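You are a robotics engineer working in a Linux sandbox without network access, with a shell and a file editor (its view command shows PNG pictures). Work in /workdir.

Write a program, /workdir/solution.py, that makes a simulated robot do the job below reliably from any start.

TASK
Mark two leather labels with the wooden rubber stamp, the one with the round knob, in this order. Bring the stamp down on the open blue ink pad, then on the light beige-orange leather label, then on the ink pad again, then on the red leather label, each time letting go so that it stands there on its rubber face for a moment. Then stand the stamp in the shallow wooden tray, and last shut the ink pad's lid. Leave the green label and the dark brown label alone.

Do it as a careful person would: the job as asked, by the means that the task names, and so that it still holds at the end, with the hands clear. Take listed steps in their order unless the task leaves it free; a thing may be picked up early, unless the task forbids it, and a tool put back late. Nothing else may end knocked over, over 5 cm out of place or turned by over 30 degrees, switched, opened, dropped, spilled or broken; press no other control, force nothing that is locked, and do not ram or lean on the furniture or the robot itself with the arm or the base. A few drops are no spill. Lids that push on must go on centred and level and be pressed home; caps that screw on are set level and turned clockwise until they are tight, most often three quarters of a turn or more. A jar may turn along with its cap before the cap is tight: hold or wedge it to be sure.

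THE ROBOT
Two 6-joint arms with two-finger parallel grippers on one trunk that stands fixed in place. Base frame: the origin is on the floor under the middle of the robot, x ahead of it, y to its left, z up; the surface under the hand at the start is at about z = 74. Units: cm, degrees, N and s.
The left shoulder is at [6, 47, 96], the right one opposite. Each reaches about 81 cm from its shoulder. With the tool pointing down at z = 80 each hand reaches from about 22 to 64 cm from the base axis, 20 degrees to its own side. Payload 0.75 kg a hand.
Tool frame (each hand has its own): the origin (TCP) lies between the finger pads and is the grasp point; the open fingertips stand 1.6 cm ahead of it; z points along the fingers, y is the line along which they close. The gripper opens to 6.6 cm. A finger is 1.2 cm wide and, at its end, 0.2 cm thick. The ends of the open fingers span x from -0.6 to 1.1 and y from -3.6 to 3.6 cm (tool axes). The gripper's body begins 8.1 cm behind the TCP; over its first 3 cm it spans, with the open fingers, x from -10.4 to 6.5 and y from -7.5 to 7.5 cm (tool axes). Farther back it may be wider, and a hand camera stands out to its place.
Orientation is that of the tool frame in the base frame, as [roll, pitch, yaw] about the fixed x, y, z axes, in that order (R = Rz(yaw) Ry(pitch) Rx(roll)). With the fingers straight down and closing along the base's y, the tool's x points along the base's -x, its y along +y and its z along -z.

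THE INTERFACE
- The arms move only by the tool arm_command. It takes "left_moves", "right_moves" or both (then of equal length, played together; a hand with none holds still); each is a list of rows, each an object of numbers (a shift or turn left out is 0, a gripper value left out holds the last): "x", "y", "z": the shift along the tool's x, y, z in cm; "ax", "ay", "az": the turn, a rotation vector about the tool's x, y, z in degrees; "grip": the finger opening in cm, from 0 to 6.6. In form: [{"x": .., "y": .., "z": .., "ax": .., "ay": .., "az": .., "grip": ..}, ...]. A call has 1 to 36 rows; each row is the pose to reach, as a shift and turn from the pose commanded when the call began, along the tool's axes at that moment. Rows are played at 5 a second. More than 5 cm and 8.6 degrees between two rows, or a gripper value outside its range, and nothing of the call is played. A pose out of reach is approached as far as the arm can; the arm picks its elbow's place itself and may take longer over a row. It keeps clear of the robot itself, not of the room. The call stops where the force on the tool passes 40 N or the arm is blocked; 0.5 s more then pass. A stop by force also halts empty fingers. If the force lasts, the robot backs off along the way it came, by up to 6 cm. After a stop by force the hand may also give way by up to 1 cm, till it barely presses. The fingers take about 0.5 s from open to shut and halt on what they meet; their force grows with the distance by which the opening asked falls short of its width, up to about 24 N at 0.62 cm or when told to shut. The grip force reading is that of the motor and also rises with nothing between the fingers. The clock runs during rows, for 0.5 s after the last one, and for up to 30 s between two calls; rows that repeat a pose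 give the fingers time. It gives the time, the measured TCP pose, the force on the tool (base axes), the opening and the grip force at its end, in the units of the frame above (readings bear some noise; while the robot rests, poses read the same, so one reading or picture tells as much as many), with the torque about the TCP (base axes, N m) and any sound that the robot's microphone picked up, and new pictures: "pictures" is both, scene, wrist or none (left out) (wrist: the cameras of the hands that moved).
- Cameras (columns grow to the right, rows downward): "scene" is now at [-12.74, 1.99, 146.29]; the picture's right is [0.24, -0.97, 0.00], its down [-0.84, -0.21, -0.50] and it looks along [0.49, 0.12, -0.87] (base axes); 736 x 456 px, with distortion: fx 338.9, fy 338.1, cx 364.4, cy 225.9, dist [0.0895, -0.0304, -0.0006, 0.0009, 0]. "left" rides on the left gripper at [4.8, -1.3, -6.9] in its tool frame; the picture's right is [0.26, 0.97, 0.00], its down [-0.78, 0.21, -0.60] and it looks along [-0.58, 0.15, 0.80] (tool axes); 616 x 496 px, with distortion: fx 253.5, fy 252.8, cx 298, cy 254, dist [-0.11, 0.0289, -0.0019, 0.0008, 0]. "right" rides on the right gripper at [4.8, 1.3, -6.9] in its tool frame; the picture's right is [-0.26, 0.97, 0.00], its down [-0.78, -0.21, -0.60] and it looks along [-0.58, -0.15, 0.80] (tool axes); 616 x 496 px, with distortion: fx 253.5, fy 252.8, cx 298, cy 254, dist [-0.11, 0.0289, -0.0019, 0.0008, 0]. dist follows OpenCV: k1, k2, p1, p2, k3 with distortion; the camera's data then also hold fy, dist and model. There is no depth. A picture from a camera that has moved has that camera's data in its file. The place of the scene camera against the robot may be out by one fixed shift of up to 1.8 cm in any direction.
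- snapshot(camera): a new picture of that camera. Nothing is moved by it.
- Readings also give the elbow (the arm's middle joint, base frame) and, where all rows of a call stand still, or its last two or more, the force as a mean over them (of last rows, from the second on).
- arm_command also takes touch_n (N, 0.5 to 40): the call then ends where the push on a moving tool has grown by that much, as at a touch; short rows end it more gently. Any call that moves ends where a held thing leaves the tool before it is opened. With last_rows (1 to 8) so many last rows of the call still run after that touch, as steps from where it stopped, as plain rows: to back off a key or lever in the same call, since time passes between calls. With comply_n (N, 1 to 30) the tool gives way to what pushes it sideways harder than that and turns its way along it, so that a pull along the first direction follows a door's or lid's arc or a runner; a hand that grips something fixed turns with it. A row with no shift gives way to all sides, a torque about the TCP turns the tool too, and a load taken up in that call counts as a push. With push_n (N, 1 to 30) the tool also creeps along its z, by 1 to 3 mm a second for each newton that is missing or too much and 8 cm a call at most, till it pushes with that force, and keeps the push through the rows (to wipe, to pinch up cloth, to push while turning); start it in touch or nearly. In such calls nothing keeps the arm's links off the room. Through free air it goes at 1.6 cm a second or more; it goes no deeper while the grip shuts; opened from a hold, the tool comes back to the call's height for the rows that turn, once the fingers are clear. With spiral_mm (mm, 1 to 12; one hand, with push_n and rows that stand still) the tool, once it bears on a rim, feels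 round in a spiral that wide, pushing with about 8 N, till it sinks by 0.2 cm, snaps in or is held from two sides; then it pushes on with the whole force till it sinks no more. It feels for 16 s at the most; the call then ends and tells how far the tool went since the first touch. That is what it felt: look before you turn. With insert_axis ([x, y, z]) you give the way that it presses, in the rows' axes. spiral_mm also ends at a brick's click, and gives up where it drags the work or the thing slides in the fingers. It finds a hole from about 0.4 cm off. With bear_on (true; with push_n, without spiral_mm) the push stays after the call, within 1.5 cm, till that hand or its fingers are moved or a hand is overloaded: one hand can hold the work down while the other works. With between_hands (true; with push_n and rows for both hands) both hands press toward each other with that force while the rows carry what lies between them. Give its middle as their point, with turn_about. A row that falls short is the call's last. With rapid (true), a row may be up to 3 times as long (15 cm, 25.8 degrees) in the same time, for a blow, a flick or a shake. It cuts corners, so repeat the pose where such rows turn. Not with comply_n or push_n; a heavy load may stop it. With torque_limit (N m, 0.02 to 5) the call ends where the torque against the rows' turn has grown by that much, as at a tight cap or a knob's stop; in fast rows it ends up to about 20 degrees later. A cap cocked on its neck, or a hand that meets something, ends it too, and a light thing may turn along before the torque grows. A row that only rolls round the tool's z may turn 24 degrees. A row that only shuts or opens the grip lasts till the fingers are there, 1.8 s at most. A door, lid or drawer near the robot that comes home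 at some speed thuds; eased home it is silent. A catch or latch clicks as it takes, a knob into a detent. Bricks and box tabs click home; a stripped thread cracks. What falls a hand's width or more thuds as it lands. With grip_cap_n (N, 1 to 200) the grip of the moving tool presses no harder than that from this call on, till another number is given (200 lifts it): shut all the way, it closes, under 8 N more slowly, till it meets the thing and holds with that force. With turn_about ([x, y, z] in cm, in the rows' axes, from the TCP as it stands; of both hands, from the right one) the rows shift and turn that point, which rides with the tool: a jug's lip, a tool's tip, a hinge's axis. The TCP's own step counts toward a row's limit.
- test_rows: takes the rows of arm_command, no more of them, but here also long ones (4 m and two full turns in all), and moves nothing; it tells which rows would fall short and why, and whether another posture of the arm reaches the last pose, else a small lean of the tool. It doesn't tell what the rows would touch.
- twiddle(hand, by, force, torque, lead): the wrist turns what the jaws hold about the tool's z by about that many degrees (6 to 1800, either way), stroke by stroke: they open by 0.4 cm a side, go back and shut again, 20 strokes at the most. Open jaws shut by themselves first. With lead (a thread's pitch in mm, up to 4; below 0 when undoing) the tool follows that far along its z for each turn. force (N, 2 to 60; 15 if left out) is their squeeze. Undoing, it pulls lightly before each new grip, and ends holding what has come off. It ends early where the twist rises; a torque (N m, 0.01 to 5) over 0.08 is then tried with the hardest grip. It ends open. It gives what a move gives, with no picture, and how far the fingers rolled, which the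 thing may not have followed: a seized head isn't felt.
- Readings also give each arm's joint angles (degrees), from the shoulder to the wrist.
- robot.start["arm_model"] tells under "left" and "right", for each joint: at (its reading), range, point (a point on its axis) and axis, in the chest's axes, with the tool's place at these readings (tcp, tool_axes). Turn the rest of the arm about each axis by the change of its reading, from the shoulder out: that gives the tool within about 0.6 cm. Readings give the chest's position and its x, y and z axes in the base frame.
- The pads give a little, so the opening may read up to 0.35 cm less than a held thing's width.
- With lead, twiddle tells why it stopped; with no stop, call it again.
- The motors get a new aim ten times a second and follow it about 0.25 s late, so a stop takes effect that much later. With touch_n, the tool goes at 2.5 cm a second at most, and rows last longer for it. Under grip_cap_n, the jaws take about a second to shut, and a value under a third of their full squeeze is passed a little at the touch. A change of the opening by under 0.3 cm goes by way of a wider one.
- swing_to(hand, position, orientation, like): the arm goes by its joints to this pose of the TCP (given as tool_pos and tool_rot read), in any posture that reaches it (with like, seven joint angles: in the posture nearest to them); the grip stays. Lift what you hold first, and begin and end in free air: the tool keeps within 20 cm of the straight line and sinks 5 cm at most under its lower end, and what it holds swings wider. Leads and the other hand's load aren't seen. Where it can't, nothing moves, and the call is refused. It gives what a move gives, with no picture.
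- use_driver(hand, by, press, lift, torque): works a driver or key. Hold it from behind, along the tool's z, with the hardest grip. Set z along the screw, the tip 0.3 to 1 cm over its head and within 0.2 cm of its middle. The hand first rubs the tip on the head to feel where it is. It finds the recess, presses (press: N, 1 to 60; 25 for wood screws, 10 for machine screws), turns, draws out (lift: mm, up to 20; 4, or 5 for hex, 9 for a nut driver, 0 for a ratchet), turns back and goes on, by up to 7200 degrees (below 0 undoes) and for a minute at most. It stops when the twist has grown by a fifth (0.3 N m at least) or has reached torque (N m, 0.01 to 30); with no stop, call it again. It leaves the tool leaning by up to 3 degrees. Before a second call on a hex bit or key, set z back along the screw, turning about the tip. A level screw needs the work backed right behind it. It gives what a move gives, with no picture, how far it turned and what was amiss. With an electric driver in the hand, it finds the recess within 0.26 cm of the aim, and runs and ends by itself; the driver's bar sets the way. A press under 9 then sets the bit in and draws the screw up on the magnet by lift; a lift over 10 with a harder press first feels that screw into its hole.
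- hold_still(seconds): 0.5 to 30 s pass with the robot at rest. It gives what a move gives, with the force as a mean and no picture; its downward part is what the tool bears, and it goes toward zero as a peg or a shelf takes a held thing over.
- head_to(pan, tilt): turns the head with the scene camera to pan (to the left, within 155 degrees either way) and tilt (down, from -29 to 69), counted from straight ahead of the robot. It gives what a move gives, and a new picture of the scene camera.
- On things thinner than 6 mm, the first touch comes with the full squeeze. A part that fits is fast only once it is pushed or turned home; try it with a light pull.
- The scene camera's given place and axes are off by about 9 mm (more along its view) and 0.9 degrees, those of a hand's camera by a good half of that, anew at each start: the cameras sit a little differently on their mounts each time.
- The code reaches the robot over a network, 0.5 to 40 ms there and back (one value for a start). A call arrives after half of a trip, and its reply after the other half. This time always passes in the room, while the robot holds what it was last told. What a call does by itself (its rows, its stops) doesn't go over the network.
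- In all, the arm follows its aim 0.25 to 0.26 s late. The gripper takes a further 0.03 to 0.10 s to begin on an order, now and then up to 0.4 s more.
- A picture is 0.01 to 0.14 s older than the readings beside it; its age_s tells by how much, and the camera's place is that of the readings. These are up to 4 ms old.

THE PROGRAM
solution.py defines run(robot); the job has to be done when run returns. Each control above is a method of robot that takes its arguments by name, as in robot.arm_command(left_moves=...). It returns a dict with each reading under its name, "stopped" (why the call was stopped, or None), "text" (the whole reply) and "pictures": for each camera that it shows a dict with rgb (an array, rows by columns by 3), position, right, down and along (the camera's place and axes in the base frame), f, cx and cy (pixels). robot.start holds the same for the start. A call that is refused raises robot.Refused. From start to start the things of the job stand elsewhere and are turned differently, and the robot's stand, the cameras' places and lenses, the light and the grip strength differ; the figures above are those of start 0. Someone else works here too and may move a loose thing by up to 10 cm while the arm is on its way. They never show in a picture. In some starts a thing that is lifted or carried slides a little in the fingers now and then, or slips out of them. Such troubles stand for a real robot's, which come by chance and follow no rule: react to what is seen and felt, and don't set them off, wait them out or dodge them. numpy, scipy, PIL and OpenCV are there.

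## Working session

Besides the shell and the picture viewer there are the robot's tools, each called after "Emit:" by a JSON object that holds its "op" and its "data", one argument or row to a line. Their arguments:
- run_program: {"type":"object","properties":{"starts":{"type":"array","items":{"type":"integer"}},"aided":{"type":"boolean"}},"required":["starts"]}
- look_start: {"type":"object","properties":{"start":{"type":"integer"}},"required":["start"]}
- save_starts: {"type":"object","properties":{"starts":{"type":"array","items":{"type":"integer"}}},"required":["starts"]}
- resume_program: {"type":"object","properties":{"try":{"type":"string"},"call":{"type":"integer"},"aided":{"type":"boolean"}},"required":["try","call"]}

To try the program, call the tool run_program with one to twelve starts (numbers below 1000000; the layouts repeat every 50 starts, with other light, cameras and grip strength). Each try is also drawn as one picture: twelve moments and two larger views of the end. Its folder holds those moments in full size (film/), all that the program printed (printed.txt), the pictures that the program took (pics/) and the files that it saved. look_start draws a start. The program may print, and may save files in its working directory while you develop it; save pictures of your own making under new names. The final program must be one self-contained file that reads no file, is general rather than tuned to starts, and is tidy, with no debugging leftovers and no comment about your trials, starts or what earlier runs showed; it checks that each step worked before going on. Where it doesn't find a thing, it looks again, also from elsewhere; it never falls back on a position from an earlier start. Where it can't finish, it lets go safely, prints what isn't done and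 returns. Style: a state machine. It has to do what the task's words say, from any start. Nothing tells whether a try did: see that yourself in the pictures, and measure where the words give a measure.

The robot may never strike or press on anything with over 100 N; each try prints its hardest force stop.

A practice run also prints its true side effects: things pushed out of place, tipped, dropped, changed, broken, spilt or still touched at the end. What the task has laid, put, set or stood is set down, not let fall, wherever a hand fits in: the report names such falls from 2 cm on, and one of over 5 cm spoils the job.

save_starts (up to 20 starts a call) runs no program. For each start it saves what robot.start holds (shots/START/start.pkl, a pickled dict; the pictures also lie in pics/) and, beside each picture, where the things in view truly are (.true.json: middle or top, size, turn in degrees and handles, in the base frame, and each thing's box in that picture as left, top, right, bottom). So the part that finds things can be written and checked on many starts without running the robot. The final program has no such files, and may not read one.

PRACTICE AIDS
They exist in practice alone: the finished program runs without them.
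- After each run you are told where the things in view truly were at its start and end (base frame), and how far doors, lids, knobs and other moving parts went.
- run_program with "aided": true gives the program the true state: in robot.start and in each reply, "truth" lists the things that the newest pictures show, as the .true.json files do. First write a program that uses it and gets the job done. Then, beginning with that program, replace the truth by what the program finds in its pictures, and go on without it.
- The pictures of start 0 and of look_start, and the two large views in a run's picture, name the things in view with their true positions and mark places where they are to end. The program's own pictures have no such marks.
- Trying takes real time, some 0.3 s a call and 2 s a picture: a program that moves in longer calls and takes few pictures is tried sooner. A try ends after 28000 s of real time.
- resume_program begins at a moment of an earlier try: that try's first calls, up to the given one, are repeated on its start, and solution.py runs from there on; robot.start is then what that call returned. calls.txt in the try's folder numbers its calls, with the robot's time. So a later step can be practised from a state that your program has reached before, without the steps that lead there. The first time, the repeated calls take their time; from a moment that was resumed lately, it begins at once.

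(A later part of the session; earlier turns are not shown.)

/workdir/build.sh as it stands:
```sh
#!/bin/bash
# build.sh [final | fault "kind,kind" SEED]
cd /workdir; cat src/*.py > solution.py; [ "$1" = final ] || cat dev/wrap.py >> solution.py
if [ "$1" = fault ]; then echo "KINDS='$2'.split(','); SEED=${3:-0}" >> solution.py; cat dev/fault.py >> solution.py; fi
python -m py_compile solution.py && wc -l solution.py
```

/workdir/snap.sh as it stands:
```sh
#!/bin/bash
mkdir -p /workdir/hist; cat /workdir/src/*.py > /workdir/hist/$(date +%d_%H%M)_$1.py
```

Emit:
{"op": "run_program", "data": {
  "starts": [43,93,143]
}}

```text
start 43: the program ran to its end; ended at 242 s after 186 calls; force stops 0; side effects: none; picture: runs/033_start43/film.png
truly, at the start (base frame, cm): rubber stamp middle [32.8, -9.5, 77.9], turned 170.0 degrees; ink pad middle [34.1, 8.6, 74.6], turned -112.0 degrees; leather label middle [38.1, 31.9, 74.2], turned 111.0 degrees; leather label middle [40.0, -17.3, 74.2], turned -164.0 degrees; ink pad lid middle [39.4, 6.5, 78.7], turned to 115.0 degrees (shut 0.0, open 115.0); care card middle [46.5, 0.0, 74.0], turned -103.0 degrees; row counter plus key middle [45.6, 28.3, 76.0], slid to -0.0 (shut 0.0, open 0.2); row counter clear key middle [45.6, 25.3, 76.0], slid to -0.0 (shut 0.0, open 0.2); leather label middle [37.0, 38.0, 74.2], turned -90.0 degrees; row counter middle [47.5, 27.0, 74.9], turned -90.0 degrees; pale yarn ball middle [54.0, 47.8, 78.0], turned -90.0 degrees; crochet hook middle [65.0, 30.5, 82.5], turned 9.0 degrees; crochet hook middle [64.5, 27.0, 82.4], turned 136.0 degrees; granny square middle [55.0, -18.0, 74.3], its own corners [[47.1, -15.0, 74.3], [52.0, -25.9, 74.3], [62.9, -21.1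, 74.3], [58.0, -10.1, 74.3]], 100% lying open; mobile phone middle [49.5, 14.5, 74.4], turned -73.0 degrees; pale yarn ball middle [63.4, 45.0, 78.0], turned -90.0 degrees
truly, at the end (base frame, cm): rubber stamp middle [22.0, 27.2, 78.4], turned -173.0 degrees; ink pad middle [34.1, 8.6, 74.6], turned -112.0 degrees; leather label middle [38.1, 31.9, 74.2], turned 111.0 degrees; leather label middle [40.0, -17.3, 74.2], turned -164.0 degrees; label tray top [21.8, 28.5, 74.5], turned -89.0 degrees; ink pad lid middle [33.9, 8.7, 75.5], turned to -0.0 degrees (shut 0.0, open 115.0); leather label middle [37.0, 38.0, 74.2], turned -90.0 degrees; pale yarn ball middle [54.0, 47.8, 78.0], turned -90.0 degrees; yarn scale tare button middle [48.8, -56.4, 75.9], slid to -0.0 (shut 0.0, open 0.2); row counter plus key middle [45.6, 28.3, 76.0], slid to -0.0 (shut 0.0, open 0.2); label tray middle [21.8, 28.5, 74.7], turned -89.0 degrees; bead bowl middle [53.0, -34.0, 76.6], turned -90.0 degrees; row counter clear key middle [45.6, 25.3, 76.0], slid to -0.0 (shut 0.0, open 0.2); mottled yarn ball middle [56.4, 56.6, 78.3], turned -90.0 degrees; row counter middle [47.5, 27.0, 74.9], turned -90.0 degrees; stitch chart middle [33.5, 68.2, 74.0], its own corners [[25.5, 75.5, 74.0], [25.6, 60.9, 74.0], [41.4, 61.0, 74.0], [41.3, 75.6, 74.0]], 100% lying open
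truly, parts that move: ink pad lid turns from 0 (shut) to 115 (open) degrees: 115 at the start, -0 to 115 on the way, -0 at the end; row counter plus key slides from 0 (shut) to 2 (open) mm: -0 at the start, -0 to -0 on the way, -0 at the end; row counter clear key slides from 0 (shut) to 2 (open) mm: -0 at the start, -0 to -0 on the way, -0 at the end; yarn scale tare button slides from 0 (shut) to 2 (open) mm: -0 at the start, -0 to -0 on the way, -0 at the end
The stamp stood on the pad.
The stamp stood on the beige label.
The stamp stood on the pad.
The stamp stood on the red label.
The stamp stood in the tray.
The ink pad's lid is shut.
The job is done.
looks 56 calls 186 real 271

start 93: the program ran to its end; ended at 259 s after 201 calls; force stops 0; side effects: none; picture: runs/033_start93/film.png
truly, at the start (base frame, cm): rubber stamp middle [32.8, -9.5, 77.9], turned 170.0 degrees; ink pad middle [34.1, 8.6, 74.6], turned -112.0 degrees; leather label middle [38.1, 31.9, 74.2], turned 111.0 degrees; leather label middle [40.0, -17.3, 74.2], turned -164.0 degrees; ink pad lid middle [39.4, 6.5, 78.7], turned to 115.0 degrees (shut 0.0, open 115.0); pale yarn ball middle [54.0, 47.8, 78.0], turned -90.0 degrees; row counter plus key middle [45.6, 28.3, 76.0], slid to -0.0 (shut 0.0, open 0.2); leather label middle [37.0, 38.0, 74.2], turned -90.0 degrees; row counter clear key middle [45.6, 25.3, 76.0], slid to -0.0 (shut 0.0, open 0.2); row counter middle [47.5, 27.0, 74.9], turned -90.0 degrees; crochet hook middle [65.0, 30.5, 82.5], turned 9.0 degrees; crochet hook middle [64.5, 27.0, 82.4], turned 136.0 degrees; pale yarn ball middle [63.4, 45.0, 78.0], turned -90.0 degrees; mottled yarn ball middle [56.4, 56.6, 78.3], turned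 -90.0 degrees; care card middle [46.5, 0.0, 74.0], turned -103.0 degrees; hook stand middle [65.0, 24.5, 76.7], turned -90.0 degrees
truly, at the end (base frame, cm): rubber stamp middle [22.3, 27.3, 78.4], turned -173.0 degrees; ink pad middle [34.1, 8.6, 74.6], turned -112.0 degrees; leather label middle [38.1, 31.9, 74.2], turned 111.0 degrees; leather label middle [40.0, -17.3, 74.2], turned -164.0 degrees; label tray top [21.8, 28.5, 74.5], turned -89.0 degrees; ink pad lid middle [33.9, 8.7, 75.5], turned to -0.0 degrees (shut 0.0, open 115.0); leather label middle [37.0, 38.0, 74.2], turned -90.0 degrees; pale yarn ball middle [54.0, 47.8, 78.0], turned -90.0 degrees; yarn scale tare button middle [48.8, -56.4, 75.9], slid to -0.0 (shut 0.0, open 0.2); row counter plus key middle [45.6, 28.3, 76.0], slid to -0.0 (shut 0.0, open 0.2); label tray middle [21.8, 28.5, 74.7], turned -89.0 degrees; row counter clear key middle [45.6, 25.3, 76.0], slid to -0.0 (shut 0.0, open 0.2); bead bowl middle [53.0, -34.0, 76.6], turned -90.0 degrees; mottled yarn ball middle [56.4, 56.6, 78.3], turned -90.0 degrees; row counter middle [47.5, 27.0, 74.9], turned -90.0 degrees; stitch chart middle [33.5, 68.2, 74.0], its own corners [[25.5, 75.5, 74.0], [25.6, 60.9, 74.0], [41.4, 61.0, 74.0], [41.3, 75.6, 74.0]], 100% lying open
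truly, parts that move: ink pad lid turns from 0 (shut) to 115 (open) degrees: 115 at the start, -0 to 115 on the way, -0 at the end; row counter plus key slides from 0 (shut) to 2 (open) mm: -0 at the start, -0 to -0 on the way, -0 at the end; row counter clear key slides from 0 (shut) to 2 (open) mm: -0 at the start, -0 to -0 on the way, -0 at the end; yarn scale tare button slides from 0 (shut) to 2 (open) mm: -0 at the start, -0 to -0 on the way, -0 at the end
The stamp stood on the pad.
The stamp stood on the beige label.
The stamp stood on the pad.
The stamp stood on the red label.
The stamp stood in the tray.
The ink pad's lid is shut.
The job is done.
looks 59 calls 201 real 288

start 143: the program ran to its end; ended at 245 s after 183 calls; force stops 0; side effects: none; picture: runs/033_start143/film.png
truly, at the start (base frame, cm): rubber stamp middle [32.8, -9.5, 77.9], turned 170.0 degrees; ink pad middle [34.1, 8.6, 74.6], turned -112.0 degrees; leather label middle [38.1, 31.9, 74.2], turned 112.0 degrees; leather label middle [40.0, -17.3, 74.2], turned -164.0 degrees; label tray top [21.8, 28.5, 74.5], turned -88.0 degrees; ink pad lid middle [39.4, 6.5, 78.7], turned to 115.0 degrees (shut 0.0, open 115.0); row counter plus key middle [45.6, 28.3, 76.0], slid to -0.0 (shut 0.0, open 0.2); row counter clear key middle [45.6, 25.3, 76.0], slid to -0.0 (shut 0.0, open 0.2); leather label middle [37.0, 38.0, 74.2], turned -90.0 degrees; row counter middle [47.5, 27.0, 74.9], turned -90.0 degrees; label tray middle [21.8, 28.5, 74.7], turned -88.0 degrees; leather label middle [21.0, 8.0, 74.2], turned -90.0 degrees; mobile phone middle [49.5, 14.5, 74.4], turned -73.0 degrees; care card middle [46.5, 0.0, 74.0], turned -103.0 degrees;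 crochet hook middle [64.5, 27.0, 82.4], turned 136.0 degrees; crochet hook middle [65.0, 30.5, 82.5], turned 9.0 degrees
truly, at the end (base frame, cm): rubber stamp middle [22.0, 27.1, 78.4], turned -163.0 degrees; ink pad middle [34.1, 8.6, 74.6], turned -112.0 degrees; leather label middle [38.1, 31.8, 74.2], turned 112.0 degrees; leather label middle [40.0, -17.3, 74.2], turned -164.0 degrees; label tray top [21.8, 28.5, 74.5], turned -88.0 degrees; ink pad lid middle [33.9, 8.7, 75.5], turned to -0.0 degrees (shut 0.0, open 115.0); leather label middle [37.0, 38.0, 74.2], turned -90.0 degrees; pale yarn ball middle [54.0, 47.8, 78.0], turned -90.0 degrees; yarn scale tare button middle [48.8, -56.4, 75.9], slid to -0.0 (shut 0.0, open 0.2); row counter plus key middle [45.6, 28.3, 76.0], slid to -0.0 (shut 0.0, open 0.2); label tray middle [21.8, 28.5, 74.7], turned -88.0 degrees; mottled yarn ball middle [56.3, 56.6, 78.3], turned -90.0 degrees; row counter clear key middle [45.6, 25.3, 76.0], slid to -0.0 (shut 0.0, open 0.2); bead bowl middle [53.0, -34.0, 76.6], turned -90.0 degrees; stitch chart middle [33.4, 68.2, 74.0], its own corners [[25.5, 75.5, 74.0], [25.6, 60.9, 74.0], [41.4, 61.0, 74.0], [41.3, 75.6, 74.0]], 100% lying open; row counter middle [47.5, 27.0, 74.9], turned -90.0 degrees
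truly, parts that move: ink pad lid turns from 0 (shut) to 115 (open) degrees: 115 at the start, -0 to 115 on the way, -0 at the end; row counter plus key slides from 0 (shut) to 2 (open) mm: -0 at the start, -0 to -0 on the way, -0 at the end; row counter clear key slides from 0 (shut) to 2 (open) mm: -0 at the start, -0 to -0 on the way, -0 at the end; yarn scale tare button slides from 0 (shut) to 2 (open) mm: -0 at the start, -0 to -0 on the way, -0 at the end
The stamp stood on the pad.
The stamp stood on the beige label.
The stamp stood on the pad.
The stamp stood on the red label.
The stamp stood in the tray.
The ink pad's lid is shut.
The job is done.
looks 57 calls 183 real 276
```

```bash
cd /workdir && ./snap.sh search; python sm.py 33; grep -v "move\|lower" runs/033_start43/trace.txt | cut -c1-170 | sed -n '1,14p;52,85p'; ls runs | sed 's/_start/ /' | awk '{a[$1]=a[$1]" "$2} END {for (k in a) print k,a[k]}' | sort | tail -20
```

```text
43 | p 0.2 y-5, b 0.6 y-0, p 0.2 y1, r 0.1 y0, t 1.3 y-84 | HO 
93 | p 0.2 y-4, b 0.4 y-0, p 0.4 y-0, r 0.4 y1, t 1.3 y-85 | HO 
143 | p 0.1 y-5, b 0.3 y-1, p 0.4 y1, r 0.1 y-0, t 1.5 y-74 | HO 
PREPARE step 0 c0 t0.0 right q [55. 42. 47. -0. 92. 55.] w 6.61
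  look 0 c2 scene S:pa9/98 S:tr5/95 S:st10/100 S:re10/100 S:gr10/53 S:br10/100 S:be10/100 S:ro9/75 err [-0.  -0.  -0.3 -0.   0.1 -0. ]
  look 1 c3 left br10/98 be10/100 pa5/96 S:tr0/0 S:gr0/0 S:ro10/88 err [-0.4 -0.6 -0.3 -0.9  2.5  1.1]
  look 2 c4 right pa8/100 re10/100 ro10/69 S:tr0/0 S:gr7/56 ro10/69 err [ 0.6 -0.4 -0.4 -1.8 -0.6 -0.9]
  look 3 c7 scene pa9/99 re10/100 br10/100 be10/100 ro10/60 S:tr5/97 st10/100 S:gr10/52 ro10/60 S:ro10/59 err [ 1.9 -0.1 -0.8 -0.2 -0.3 -0.3]
SURVEY step 0 c7 t13.3 right q [  1.  -4. 110.   1.  73. -49.] w 6.61
  look 4 c8 right re7/100 S:tr0/0 err [ 1.  -0.1 -0.3 -2.7 -1.7 -0.2]
  look 5 c9 scene pa9/99 re10/100 br10/100 be10/100 ro10/61 S:tr5/97 ro10/61 err [ 2.1  0.3 -1.  -0.  -0.3 -0.5]
  look 6 c11 right re8/100 S:tr0/0 err [ 1.  -0.2 -0.2 -2.6 -1.9 -0.2]
  look 7 c13 scene pa9/99 re10/100 br10/100 be10/100 ro10/61 S:tr5/97 ro10/61 err [ 2.2  0.3 -1.   0.  -0.3 -0.5]
  look 8 c15 left pa10/99 re10/100 br10/96 be10/100 ro10/82 S:tr7/98 err [ 0.4 -1.  -0.5 -0.2  2.5  1.5]
APPROACH step 0 c16 t27.1 right q [  2.  -3. 110.   1.  73. -49.] w 6.61
  look 9 c19 right pa6/95 re10/100 ro5/70 st10/96 ro5/70 err [ 1.7 -0.4  0.5 -2.6 -2.4 -0.1] knob [-0.04  0.13  7.13] lean 0.1 z 73.88
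GRASP step 0 c19 t32.9 right q [ 63.  30.  95. -23.  45.  67.] w 5.0
SET_DOWN step 2 c89 t109.7 left q [-54.  43.  74.   1.  63.   7.] w 2.62
  look 29 c93 left pa6/90 pa6/90 st6/98 err [ 0.5 -0.1 -0.1  0.1  1.2  1.9] knob [ 0.14  0.1  -0.27] lean 0.4 z 76.50
  look 30 c100 left pa6/95 pa6/95 st7/98 err [ 0.5 -0.1 -0.1  0.1  1.2  1.9] knob [ 0.14  0.12 -0.26] lean 0.3 z 75.30
  on pad True [-0.09  0.02  1.3 ] yaw 0 lean 0.3
LET_STAND step 2 c100 t117.4 left q [-54.  46.  76.   0.  57.   7.] w 2.64
  look 31 c104 left pa7/96 re5/97 ro6/84 st10/98 re5/97 ro6/88 err [ 0.5 -0.1 -0.1  0.1  1.2  1.8] knob [-0.3   0.02  5.8 ] lean 0.1 z 75.27
  on pad True [-0.19 -0.1   1.27] yaw 1 lean 0.1
SURVEY step 3 c104 t123.3 left q [-54.  40.  74.   1.  67.   7.] w 5.03
APPROACH step 3 c104 t123.3 left q [-54.  40.  74.   1.  67.   7.] w 5.03
  on pad True [-0.19 -0.1   1.27] yaw 1 lean 0.1
  look 32 c108 right pa7/96 tr6/89 br10/100 be10/100 ro8/60 st10/100 ro8/60 err [ 1.4 -0.3  0.3 -2.5 -2.4 -0.3] knob [ 0.43 -0.11  6.88] lean 0.2 z 75.19
GRASP step 3 c108 t134.4 right q [ 62.  55.  48.   5.  58. -15.] w 5.01
  look 33 c110 right pa5/85 tr4/81 br10/95 be9/91 ro5/61 pa5/85 tr4/81 st10/100 ro5/61 err [ 1.5 -0.2  0.3 -2.5 -2.4 -0.3] knob [ 0.1  -0.15 -0.04] lean 0.2 z 75.18
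  look 34 c114 right pa6/89 tr7/75 br3/0 be4/91 pa6/89 tr7/75 st8/99 br3/0 be3/94 err [ 1.4 -0.2  0.3 -2.5 -2.4 -0.3] knob [ 0.13  0.04 -0.11] lean 2.3 z 77.47
CARRY step 3 c114 t141.0 right q [ 62.  63.  40.   4.  58. -13.] w 2.68
  look 35 c116 right re10/99 st8/99 err [ 1.4 -0.3  0.3 -2.4 -2.3 -0.3] knob [ 0.03 -0.06 -0.02] lean 1.0 z 78.53
SET_DOWN step 3 c116 t146.0 right q [ 50.  38.  87. -14.  37.  38.] w 2.68
  look 36 c121 right st8/98 S:re0/0 err [ 1.4 -0.3  0.3 -2.4 -2.3 -0.3] knob [ 0.01 -0.11 -0.02] lean 0.7 z 75.37
  look 37 c128 right st8/97 err [ 1.4 -0.3  0.3 -2.4 -2.3 -0.3] knob [ 0.05 -0.09 -0.06] lean 0.3 z 74.26
  on red label True [0.15 0.04 0.26] yaw 0 lean 0.3
LET_STAND step 3 c128 t154.8 right q [ 44.  37. 100. -18.  24.  38.] w 2.68
  look 38 c132 right ro3/72 st10/100 S:re0/0 ro3/72 err [ 1.4 -0.3  0.3 -2.4 -2.4 -0.3] knob [ 0.81 -0.14  6.61] lean 0.3 z 74.21
  look 39 c133 scene pa9/99 tr5/97 br10/100 be10/100 ro10/62 tr5/97 S:re0/0 ro10/62 err [ 2.2  0.3 -1.2  0.1 -0.2 -0.2]
  on red label True [0.1  0.07 0.21] yaw 0 lean 0.3
SURVEY step 4 c133 t159.6 right q [ 45.  26. 102. -14.  33.  34.] w 5.0
APPROACH step 4 c133 t159.6 right q [ 45.  26. 102. -14.  33.  34.] w 5.0
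  look 40 c135 right st10/99 err [ 1.4 -0.3  0.3 -2.4 -2.4 -0.3] knob [ 1.13 -0.5   5.51] lean 0.1 z 74.38
GRASP step 4 c135 t164.2 right q [ 57.  28. 122.  67. -33. -35.] w 5.0
  look 41 c137 right st10/92 err [ 1.4 -0.3  0.3 -2.4 -2.4 -0.3] knob [-0.11 -0.    0.15] lean 0.1 z 74.39
  look 42 c141 right st8/86 err [ 1.4 -0.3  0.3 -2.4 -2.4 -0.3] knob [ 0.12 -0.08  0.01] lean 0.8 z 77.91
HAND_OVER step 4 c141 t169.6 right q [ 53.  33. 116.  63. -31. -35.] w 2.73
  look 43 c144 right pa5/100 tr10/98 re7/100 br8/22 be10/72 ro3/89 pa5/100 st8/82 br8/28 be10/72 err [ 1.4 -0.3  0.4 -2.3 -2.3 -0.2] knob [ 0.19  0.01 -0.05] lean 0.4 z 7
  look 44 c147 left re10/100 st7/98 err [ 0.6  0.  -0.2  0.2  1.   1.9] knob [-3.9  -0.37  4.74] lean 0.6 z 76.93
  look 45 c149 left re10/100 st5/84 err [ 0.5  0.  -0.2  0.2  1.   1.9] knob [-4.18 -0.1  -1.77] lean 1.1 z 77.02
013  120 122 123 124 125 129 130 131
014  100 101 103 104 108 110
015  103
016  104 107 111 113 115 116 118 127
017  104 110 111 115 116 125
018  154 157 160 164 166 175 182 183
019  156 159 162 167 169 171 186 187
020  170
021  207
022  200 201 202 203 204 205 206 208 209 210 220 236
023  200
024  5257 5261 5262 5263 5264 5265 5266 5267 5268 5269 5271 5272
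025  71023 71024 71025 71026 71027 71028 71029 71030 71031 71032 71033 71034
026  300002 300010 300035 300037 5257 5267 71023 71027
027  202 205 210 300010 400036 400037 5263 71027
028  202 500004 500012 500034 71023 71027
029  600003 600005 600009 600016 600021 600026 600030 600034
030  600005 600009 600016 600021 600026 600030 600034
031  38 39 40 41 42 43
033  143 43 93
```

View /workdir/runs/033_start43/film.png

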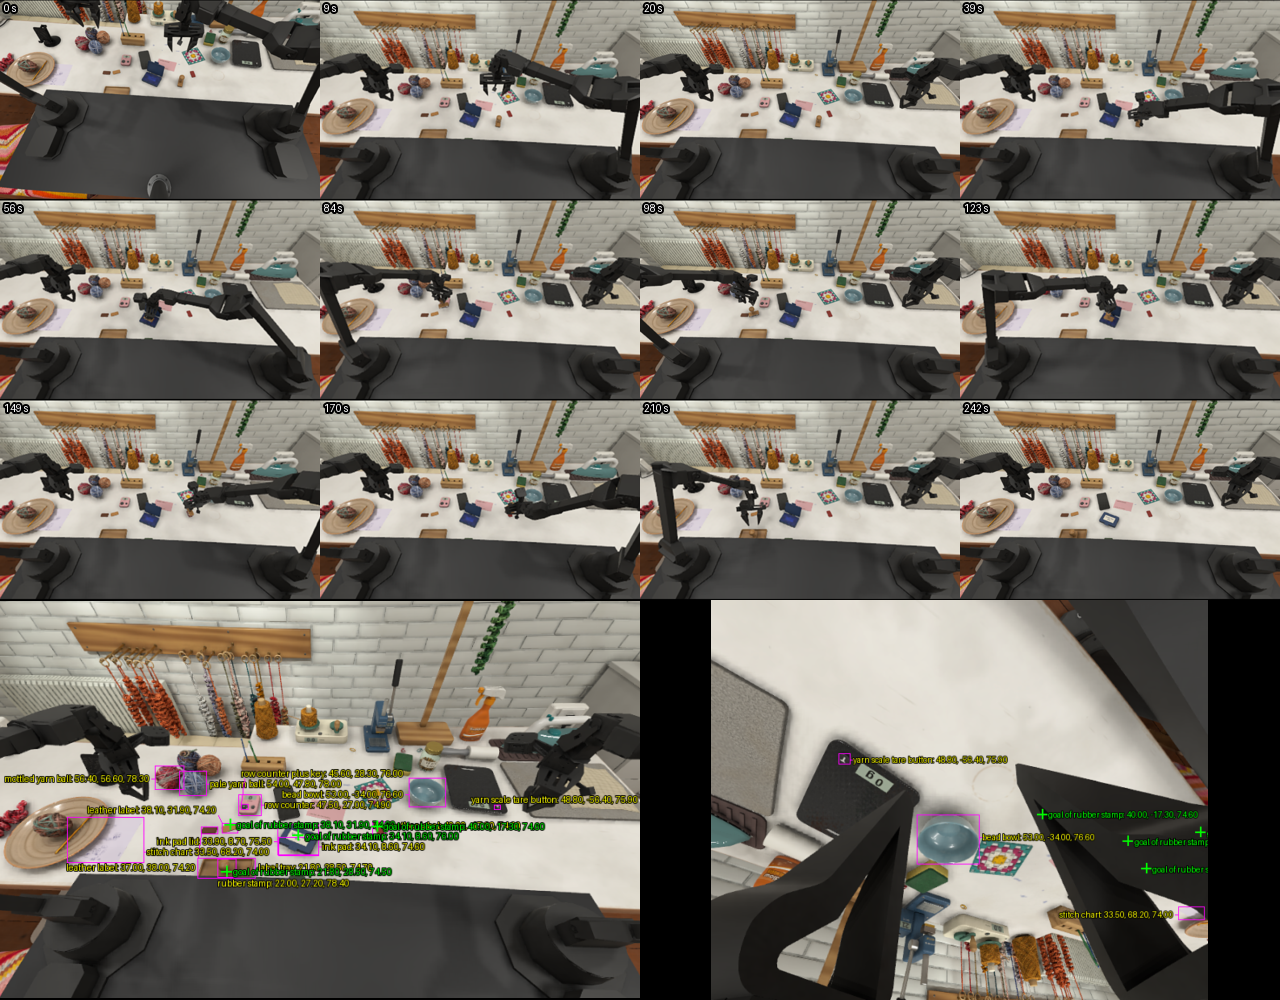

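```bash
cd /workdir && ./build.sh final; awk 'length>120' solution.py; md5sum solution.py
```

```text
1640 solution.py
91fc7716620c4cc0370bc53e3d97668d  solution.py
```

Emit:
{"op": "run_program", "data": {
  "starts": [44,45,46,47,48,49]
}}

```text
start 44: the program ran to its end; ended at 224 s after 167 calls; force stops 0; side effects: none; picture: runs/034_start44/film.png
truly, at the start (base frame, cm): rubber stamp middle [42.4, -22.3, 77.9], turned 34.0 degrees; ink pad middle [39.1, 1.7, 74.6], turned 166.0 degrees; leather label middle [47.5, 24.9, 74.2], turned 161.0 degrees; leather label middle [41.0, -10.0, 74.2], turned 104.0 degrees; label tray top [32.1, 18.4, 74.5], turned 15.0 degrees; ink pad lid middle [37.8, -3.8, 78.7], turned to 115.0 degrees (shut 0.0, open 115.0); leather label middle [27.1, -2.0, 74.2], turned -90.0 degrees; leather label middle [43.1, 28.0, 74.2], turned -90.0 degrees; label tray middle [32.1, 18.4, 74.7], turned 15.0 degrees; row counter plus key middle [51.7, 18.3, 76.0], slid to -0.0 (shut 0.0, open 0.2); row counter clear key middle [51.7, 15.3, 76.0], slid to -0.0 (shut 0.0, open 0.2); row counter middle [53.6, 17.0, 74.9], turned -90.0 degrees; care card middle [52.6, -10.0, 74.0], turned -103.0 degrees; pale yarn ball middle [59.0, 37.8, 78.0], turned -90.0 degrees; mobile phone middle [55.6, 4.5, 74.4], turned -73.0 degrees; crochet hook middle [70.6, 17.0, 82.4], turned 136.0 degrees
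truly, at the end (base frame, cm): rubber stamp middle [30.9, 18.0, 78.4], turned -125.0 degrees; ink pad middle [39.1, 1.7, 74.6], turned 166.0 degrees; leather label middle [47.5, 24.9, 74.2], turned 162.0 degrees; leather label middle [41.0, -10.0, 74.2], turned 104.0 degrees; label tray top [32.1, 18.4, 74.5], turned 15.0 degrees; ink pad lid middle [39.2, 1.9, 75.5], turned to -0.0 degrees (shut 0.0, open 115.0); stitch chart middle [38.5, 58.2, 74.0], its own corners [[30.5, 65.5, 74.0], [30.6, 50.9, 74.0], [46.4, 51.0, 74.0], [46.3, 65.6, 74.0]], 100% lying open; leather label middle [43.1, 28.0, 74.2], turned -90.0 degrees; crochet hook middle [39.5, 67.7, 75.4], turned -8.0 degrees; yarn ball middle [39.5, 72.0, 78.8], turned -90.0 degrees; bead bowl middle [58.0, -44.0, 76.6], turned -90.0 degrees; pale yarn ball middle [59.0, 37.8, 78.0], turned -90.0 degrees; mottled yarn ball middle [61.4, 46.6, 78.3], turned -90.0 degrees; stoneware plate middle [39.7, 72.1, 75.3], turned -90.0 degrees; label tray middle [32.1, 18.4, 74.7], turned 15.0 degrees; yarn scale tare button middle [53.8, -66.4, 75.9], slid to -0.0 (shut 0.0, open 0.2)
truly, parts that move: ink pad lid turns from 0 (shut) to 115 (open) degrees: 115 at the start, -0 to 115 on the way, -0 at the end; row counter plus key slides from 0 (shut) to 2 (open) mm: -0 at the start, -0 to -0 on the way, -0 at the end; row counter clear key slides from 0 (shut) to 2 (open) mm: -0 at the start, -0 to -0 on the way, -0 at the end; yarn scale tare button slides from 0 (shut) to 2 (open) mm: -0 at the start, -0 to -0 on the way, -0 at the end
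The stamp stood on the pad.
The stamp stood on the beige label.
The stamp stood on the pad.
The stamp stood on the red label.
The stamp stood in the tray.
The ink pad's lid is shut.
The job is done.

start 45: the program ran to its end; ended at 215 s after 162 calls; force stops 0; side effects: none; picture: runs/034_start45/film.png
truly, at the start (base frame, cm): rubber stamp middle [36.0, -9.1, 77.9], turned 140.0 degrees; ink pad middle [30.9, 1.9, 74.6], turned 82.0 degrees; leather label middle [41.0, 19.0, 74.2], turned -90.0 degrees; leather label middle [38.9, -25.2, 74.2], turned 165.0 degrees; label tray top [32.1, 21.4, 74.5], turned 94.0 degrees; ink pad lid middle [25.3, 2.7, 78.7], turned to 115.0 degrees (shut 0.0, open 115.0); label tray middle [32.1, 21.4, 74.7], turned 94.0 degrees; leather label middle [24.0, 3.0, 74.2], turned -90.0 degrees; care card middle [49.5, -5.0, 74.0], turned -103.0 degrees; row counter clear key middle [48.6, 20.3, 76.0], slid to -0.0 (shut 0.0, open 0.2); row counter plus key middle [48.6, 23.3, 76.0], slid to -0.0 (shut 0.0, open 0.2); row counter middle [50.5, 22.0, 74.9], turned -90.0 degrees; leather label middle [40.0, 33.0, 74.2], turned -90.0 degrees; mobile phone middle [52.5, 9.5, 74.4], turned -73.0 degrees; granny square middle [60.0, -23.0, 74.3], its own corners [[52.1, -20.0, 74.3], [57.0, -30.9, 74.3], [67.9, -26.0, 74.3], [63.0, -15.1, 74.3]], 100% lying open; crochet hook middle [67.5, 22.0, 82.4], turned 136.0 degrees
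truly, at the end (base frame, cm): rubber stamp middle [32.3, 18.9, 78.4], turned 39.0 degrees; ink pad middle [30.9, 1.9, 74.6], turned 82.0 degrees; leather label middle [41.0, 19.0, 74.2], turned -90.0 degrees; leather label middle [38.7, -25.4, 74.2], turned 165.0 degrees; label tray top [32.1, 21.4, 74.5], turned 94.0 degrees; ink pad lid middle [31.1, 1.9, 75.5], turned to -0.0 degrees (shut 0.0, open 115.0); leather label middle [40.0, 33.0, 74.2], turned -90.0 degrees; stitch chart middle [38.4, 63.2, 74.0], its own corners [[30.5, 70.5, 74.0], [30.6, 55.9, 74.0], [46.4, 56.0, 74.0], [46.3, 70.6, 74.0]], 100% lying open; pale yarn ball middle [59.0, 42.8, 78.0], turned -90.0 degrees; label tray middle [32.1, 21.4, 74.7], turned 94.0 degrees; bead bowl middle [58.0, -39.0, 76.6], turned -90.0 degrees; yarn scale tare button middle [53.8, -61.4, 75.9], slid to -0.0 (shut 0.0, open 0.2); row counter plus key middle [48.6, 23.3, 76.0], slid to -0.0 (shut 0.0, open 0.2); mottled yarn ball middle [61.3, 51.6, 78.3], turned -90.0 degrees; crochet hook middle [39.5, 72.7, 75.4], turned -8.0 degrees; row counter middle [50.5, 22.0, 74.9], turned -90.0 degrees
truly, parts that move: ink pad lid turns from 0 (shut) to 115 (open) degrees: 115 at the start, -0 to 115 on the way, -0 at the end; row counter clear key slides from 0 (shut) to 2 (open) mm: -0 at the start, -0 to -0 on the way, -0 at the end; row counter plus key slides from 0 (shut) to 2 (open) mm: -0 at the start, -0 to -0 on the way, -0 at the end; yarn scale tare button slides from 0 (shut) to 2 (open) mm: -0 at the start, -0 to -0 on the way, -0 at the end
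The stamp stood on the pad.
The stamp stood on the beige label.
The stamp stood on the pad.
The stamp stood on the red label.
The stamp stood in the tray.
The ink pad's lid is shut.
The job is done.

start 46: the program ran to its end; ended at 180 s after 161 calls; force stops 0; side effects: none; picture: runs/034_start46/film.png
truly, at the start (base frame, cm): rubber stamp middle [32.4, -9.0, 77.9], turned 31.0 degrees; ink pad middle [35.4, 11.5, 74.6], turned 67.0 degrees; leather label middle [40.6, 28.5, 74.2], turned 81.0 degrees; leather label middle [44.1, 3.7, 74.2], turned -85.0 degrees; label tray top [30.2, 26.7, 74.5], turned 89.0 degrees; ink pad lid middle [30.1, 13.7, 78.7], turned to 115.0 degrees (shut 0.0, open 115.0); label tray middle [30.2, 26.7, 74.7], turned 89.0 degrees; row counter clear key middle [50.6, 29.3, 76.0], slid to -0.0 (shut 0.0, open 0.2); row counter plus key middle [50.6, 32.3, 76.0], slid to -0.0 (shut 0.0, open 0.2); leather label middle [42.0, 42.0, 74.2], turned -90.0 degrees; row counter middle [52.5, 31.0, 74.9], turned -90.0 degrees; leather label middle [26.0, 12.0, 74.2], turned -90.0 degrees; mobile phone middle [54.5, 18.5, 74.4], turned -73.0 degrees; pale yarn ball middle [54.0, 47.8, 78.0], turned -90.0 degrees; care card middle [51.5, 4.0, 74.0], turned -103.0 degrees; crochet hook middle [69.5, 31.0, 82.4], turned 136.0 degrees
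truly, at the end (base frame, cm): rubber stamp middle [29.8, 26.8, 78.4], turned 94.0 degrees; ink pad middle [35.5, 11.4, 74.6], turned 67.0 degrees; leather label middle [40.6, 28.5, 74.2], turned 81.0 degrees; leather label middle [44.1, 3.7, 74.2], turned -85.0 degrees; label tray top [30.2, 26.7, 74.5], turned 89.0 degrees; ink pad lid middle [35.7, 11.3, 75.5], turned to -0.0 degrees (shut 0.0, open 115.0); leather label middle [42.0, 42.0, 74.2], turned -90.0 degrees; pale yarn ball middle [54.0, 47.8, 78.0], turned -90.0 degrees; yarn scale tare button middle [48.8, -56.4, 75.9], slid to -0.0 (shut 0.0, open 0.2); label tray middle [30.2, 26.7, 74.7], turned 89.0 degrees; row counter plus key middle [50.6, 32.3, 76.0], slid to -0.0 (shut 0.0, open 0.2); bead bowl middle [53.0, -34.0, 76.6], turned -90.0 degrees; mottled yarn ball middle [56.4, 56.6, 78.3], turned -90.0 degrees; stitch chart middle [33.5, 68.2, 74.0], its own corners [[25.5, 75.5, 74.0], [25.6, 60.9, 74.0], [41.4, 61.0, 74.0], [41.3, 75.6, 74.0]], 100% lying open; row counter middle [52.5, 31.0, 74.9], turned -90.0 degrees; yarn scale middle [58.0, -52.0, 74.9], turned -97.0 degrees
truly, parts that move: ink pad lid turns from 0 (shut) to 115 (open) degrees: 115 at the start, -0 to 115 on the way, -0 at the end; row counter clear key slides from 0 (shut) to 2 (open) mm: -0 at the start, -0 to -0 on the way, -0 at the end; row counter plus key slides from 0 (shut) to 2 (open) mm: -0 at the start, -0 to -0 on the way, -0 at the end; yarn scale tare button slides from 0 (shut) to 2 (open) mm: -0 at the start, -0 to -0 on the way, -0 at the end
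The stamp stood on the pad.
The stamp stood on the beige label.
The stamp stood on the pad.
The stamp stood on the red label.
The stamp stood in the tray.
The ink pad's lid is shut.
The job is done.

start 47: the program ran to its end; ended at 216 s after 163 calls; force stops 0; side effects: none; picture: runs/034_start47/film.png
truly, at the start (base frame, cm): rubber stamp middle [33.8, -7.3, 77.9], turned 109.0 degrees; ink pad middle [35.2, 4.6, 74.6], turned -44.0 degrees; leather label middle [39.5, 16.5, 74.2], turned 125.0 degrees; leather label middle [48.4, -16.3, 74.2], turned 29.0 degrees; label tray top [28.8, 23.4, 74.5], turned 105.0 degrees; ink pad lid middle [39.1, 8.7, 78.7], turned to 115.0 degrees (shut 0.0, open 115.0); care card middle [50.5, -5.0, 74.0], turned -103.0 degrees; label tray middle [28.8, 23.4, 74.7], turned 105.0 degrees; row counter clear key middle [49.6, 20.3, 76.0], slid to -0.0 (shut 0.0, open 0.2); row counter plus key middle [49.6, 23.3, 76.0], slid to -0.0 (shut 0.0, open 0.2); leather label middle [41.0, 33.0, 74.2], turned -90.0 degrees; row counter middle [51.5, 22.0, 74.9], turned -90.0 degrees; granny square middle [60.0, -23.0, 74.3], its own corners [[52.1, -20.0, 74.3], [57.0, -30.9, 74.3], [67.9, -26.0, 74.3], [63.0, -15.1, 74.3]], 100% lying open; leather label middle [25.0, 3.0, 74.2], turned -90.0 degrees; mobile phone middle [53.5, 9.5, 74.4], turned -73.0 degrees; bead bowl middle [58.0, -39.0, 76.6], turned -90.0 degrees
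truly, at the end (base frame, cm): rubber stamp middle [29.3, 22.2, 78.4], turned 66.0 degrees; ink pad middle [35.2, 4.6, 74.6], turned -44.0 degrees; leather label middle [39.5, 16.5, 74.2], turned 125.0 degrees; leather label middle [48.4, -16.3, 74.2], turned 29.0 degrees; label tray top [28.8, 23.4, 74.5], turned 105.0 degrees; ink pad lid middle [35.0, 4.5, 75.5], turned to -0.0 degrees (shut 0.0, open 115.0); leather label middle [41.0, 33.0, 74.2], turned -90.0 degrees; stitch chart middle [38.4, 63.2, 74.0], its own corners [[30.5, 70.5, 74.0], [30.6, 55.9, 74.0], [46.4, 56.0, 74.0], [46.3, 70.6, 74.0]], 100% lying open; label tray middle [28.8, 23.4, 74.7], turned 105.0 degrees; pale yarn ball middle [59.0, 42.8, 78.0], turned -90.0 degrees; bead bowl middle [58.0, -39.0, 76.6], turned -90.0 degrees; yarn scale tare button middle [53.8, -61.4, 75.9], slid to -0.0 (shut 0.0, open 0.2); mottled yarn ball middle [61.3, 51.6, 78.3], turned -90.0 degrees; crochet hook middle [39.5, 72.7, 75.4], turned -8.0 degrees; row counter plus key middle [49.6, 23.3, 76.0], slid to -0.0 (shut 0.0, open 0.2); yarn ball middle [39.5, 77.0, 78.8], turned -90.0 degrees
truly, parts that move: ink pad lid turns from 0 (shut) to 115 (open) degrees: 115 at the start, -0 to 115 on the way, -0 at the end; row counter clear key slides from 0 (shut) to 2 (open) mm: -0 at the start, -0 to -0 on the way, -0 at the end; row counter plus key slides from 0 (shut) to 2 (open) mm: -0 at the start, -0 to -0 on the way, -0 at the end; yarn scale tare button slides from 0 (shut) to 2 (open) mm: -0 at the start, -0 to -0 on the way, -0 at the end
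The stamp stood on the pad.
The stamp stood on the beige label.
The stamp stood on the pad.
The stamp stood on the red label.
The stamp stood in the tray.
The ink pad's lid is shut.
The job is done.

start 48: the program ran to its end; ended at 197 s after 162 calls; force stops 0; side effects: none; picture: runs/034_start48/film.png
truly, at the start (base frame, cm): rubber stamp middle [52.3, -6.2, 77.9], turned -21.0 degrees; ink pad middle [39.1, 5.0, 74.6], turned -101.0 degrees; leather label middle [49.5, 18.8, 74.2], turned 130.0 degrees; leather label middle [50.7, 3.7, 74.2], turned 105.0 degrees; label tray top [39.5, 32.5, 74.5], turned 111.0 degrees; ink pad lid middle [44.7, 3.9, 78.7], turned to 115.0 degrees (shut 0.0, open 115.0); label tray middle [39.5, 32.5, 74.7], turned 111.0 degrees; row counter clear key middle [60.6, 31.8, 76.0], slid to -0.0 (shut 0.0, open 0.2); row counter plus key middle [60.6, 34.8, 76.0], slid to -0.0 (shut 0.0, open 0.2); leather label middle [52.0, 44.5, 74.2], turned -90.0 degrees; row counter middle [62.5, 33.5, 74.9], turned -90.0 degrees; pale yarn ball middle [64.0, 47.8, 78.0], turned -90.0 degrees; mobile phone middle [64.5, 21.0, 74.4], turned -73.0 degrees; leather label middle [36.0, 14.5, 74.2], turned -90.0 degrees; yarn scale tare button middle [58.8, -56.4, 75.9], slid to -0.0 (shut 0.0, open 0.2); pale yarn ball middle [73.4, 45.0, 78.0], turned -90.0 degrees
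truly, at the end (base frame, cm): rubber stamp middle [39.2, 32.7, 78.4], turned 104.0 degrees; ink pad middle [39.1, 5.0, 74.6], turned -101.0 degrees; leather label middle [49.5, 18.9, 74.2], turned 129.0 degrees; leather label middle [50.7, 3.7, 74.2], turned 105.0 degrees; label tray top [39.5, 32.5, 74.5], turned 111.0 degrees; ink pad lid middle [38.9, 5.0, 75.5], turned to -0.0 degrees (shut 0.0, open 115.0); label tray middle [39.5, 32.5, 74.7], turned 111.0 degrees; leather label middle [52.0, 44.5, 74.2], turned -90.0 degrees; stitch chart middle [43.4, 68.2, 74.0], its own corners [[35.5, 75.5, 74.0], [35.6, 60.9, 74.0], [51.4, 61.0, 74.0], [51.3, 75.6, 74.0]], 100% lying open; row counter plus key middle [60.6, 34.8, 76.0], slid to -0.0 (shut 0.0, open 0.2); pale yarn ball middle [64.0, 47.8, 78.0], turned -90.0 degrees; row counter clear key middle [60.6, 31.8, 76.0], slid to -0.0 (shut 0.0, open 0.2); yarn scale tare button middle [58.8, -56.4, 75.9], slid to -0.0 (shut 0.0, open 0.2); row counter middle [62.5, 33.5, 74.9], turned -90.0 degrees; leather label middle [36.0, 14.5, 74.2], turned -90.0 degrees; mottled yarn ball middle [66.3, 56.6, 78.3], turned -90.0 degrees
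truly, parts that move: ink pad lid turns from 0 (shut) to 115 (open) degrees: 115 at the start, -0 to 115 on the way, -0 at the end; row counter clear key slides from 0 (shut) to 2 (open) mm: -0 at the start, -0 to -0 on the way, -0 at the end; row counter plus key slides from 0 (shut) to 2 (open) mm: -0 at the start, -0 to -0 on the way, -0 at the end; yarn scale tare button slides from 0 (shut) to 2 (open) mm: -0 at the start, -0 to -0 on the way, -0 at the end
The stamp stood on the pad.
The stamp stood on the beige label.
The stamp stood on the pad.
The stamp stood on the red label.
The stamp stood in the tray.
The ink pad's lid is shut.
The job is done.

start 49: the program ran to its end; ended at 192 s after 153 calls; force stops 0; side effects: none; picture: runs/034_start49/film.png
truly, at the start (base frame, cm): rubber stamp middle [45.0, -8.6, 77.9], turned -62.0 degrees; ink pad middle [41.6, 13.7, 74.6], turned -107.0 degrees; leather label middle [44.8, 34.0, 74.2], turned -129.0 degrees; leather label middle [34.0, -5.2, 74.2], turned -28.0 degrees; label tray top [29.1, 32.2, 74.5], turned -170.0 degrees; ink pad lid middle [47.0, 12.0, 78.7], turned to 115.0 degrees (shut 0.0, open 115.0); leather label middle [31.0, 12.0, 74.2], turned -90.0 degrees; label tray middle [29.1, 32.2, 74.7], turned -170.0 degrees; leather label middle [47.0, 42.0, 74.2], turned -90.0 degrees; care card middle [56.5, 4.0, 74.0], turned -103.0 degrees; row counter plus key middle [55.6, 32.3, 76.0], slid to -0.0 (shut 0.0, open 0.2); row counter clear key middle [55.6, 29.3, 76.0], slid to -0.0 (shut 0.0, open 0.2); row counter middle [57.5, 31.0, 74.9], turned -90.0 degrees; pale yarn ball middle [59.0, 47.8, 78.0], turned -90.0 degrees; granny square middle [60.0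, -18.0, 74.3], its own corners [[52.1, -15.0, 74.3], [57.0, -25.9, 74.3], [67.9, -21.1, 74.3], [63.0, -10.1, 74.3]], 100% lying open; mobile phone middle [59.5, 18.5, 74.4], turned -73.0 degrees
truly, at the end (base frame, cm): rubber stamp middle [28.6, 32.3, 78.4], turned -175.0 degrees; ink pad middle [41.6, 13.7, 74.6], turned -107.0 degrees; leather label middle [44.6, 34.1, 74.2], turned -129.0 degrees; leather label middle [34.0, -5.2, 74.2], turned -28.0 degrees; label tray top [29.1, 32.2, 74.5], turned -170.0 degrees; ink pad lid middle [41.4, 13.7, 75.5], turned to -0.0 degrees (shut 0.0, open 115.0); label tray middle [29.1, 32.2, 74.7], turned -170.0 degrees; leather label middle [47.0, 42.0, 74.2], turned -90.0 degrees; yarn scale tare button middle [53.8, -56.4, 75.9], slid to -0.0 (shut 0.0, open 0.2); pale yarn ball middle [59.0, 47.8, 78.0], turned -90.0 degrees; stitch chart middle [38.5, 68.2, 74.0], its own corners [[30.5, 75.5, 74.0], [30.6, 60.9, 74.0], [46.4, 61.0, 74.0], [46.3, 75.6, 74.0]], 100% lying open; row counter plus key middle [55.6, 32.3, 76.0], slid to -0.0 (shut 0.0, open 0.2); row counter clear key middle [55.6, 29.3, 76.0], slid to -0.0 (shut 0.0, open 0.2); bead bowl middle [58.0, -34.0, 76.6], turned -90.0 degrees; mottled yarn ball middle [61.4, 56.6, 78.3], turned -90.0 degrees; row counter middle [57.5, 31.0, 74.9], turned -90.0 degrees
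truly, parts that move: ink pad lid turns from 0 (shut) to 115 (open) degrees: 115 at the start, -0 to 115 on the way, -0 at the end; row counter plus key slides from 0 (shut) to 2 (open) mm: -0 at the start, -0 to -0 on the way, -0 at the end; row counter clear key slides from 0 (shut) to 2 (open) mm: -0 at the start, -0 to -0 on the way, -0 at the end; yarn scale tare button slides from 0 (shut) to 2 (open) mm: -0 at the start, -0 to -0 on the way, -0 at the end
The stamp stood on the pad.
The stamp stood on the beige label.
The stamp stood on the pad.
The stamp stood on the red label.
The stamp stood in the tray.
The ink pad's lid is shut.
The job is done.
```

```bash
cd /workdir && cat > dev/stands.py <<'EOF'
import sys,glob,cv2,numpy as np
rows=[]
for d in sorted(glob.glob('/workdir/runs/%03d_start*'%int(sys.argv[1]))):
    calls=[l.split()[-1] for l in open(d+'/calls.txt')]
    pics=[p for p in sorted(glob.glob(d+'/pics/*.png')) if not p.split('/')[-1].startswith('000')]
    idx=[i for i,c in enumerate(calls) if c in('snapshot','head_to')]
    assert len(idx)==len(pics),(len(idx),len(pics))
    sel=[p for i,p in zip(idx,pics) if calls[i-1]=='hold_still']
    T=[]
    for p in sel[:6]:
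        I=cv2.imread(p)[::-1,::-1][150:440,150:470]; I=cv2.resize(I,None,fx=.8,fy=.8,interpolation=cv2.INTER_AREA).copy()
        cv2.putText(I,d.split('start')[-1]+' '+p.split('/')[-1][:5],(3,14),0,.45,(0,255,255),1); T.append(I)
    rows.append(T)
n=max(map(len,rows))
cv2.imwrite('/workdir/view/a.png',np.vstack([np.hstack(T+[0*T[0]]*(n-len(T))) for T in rows]))
EOF
python dev/stands.py 34
```

```text
(no output)
```

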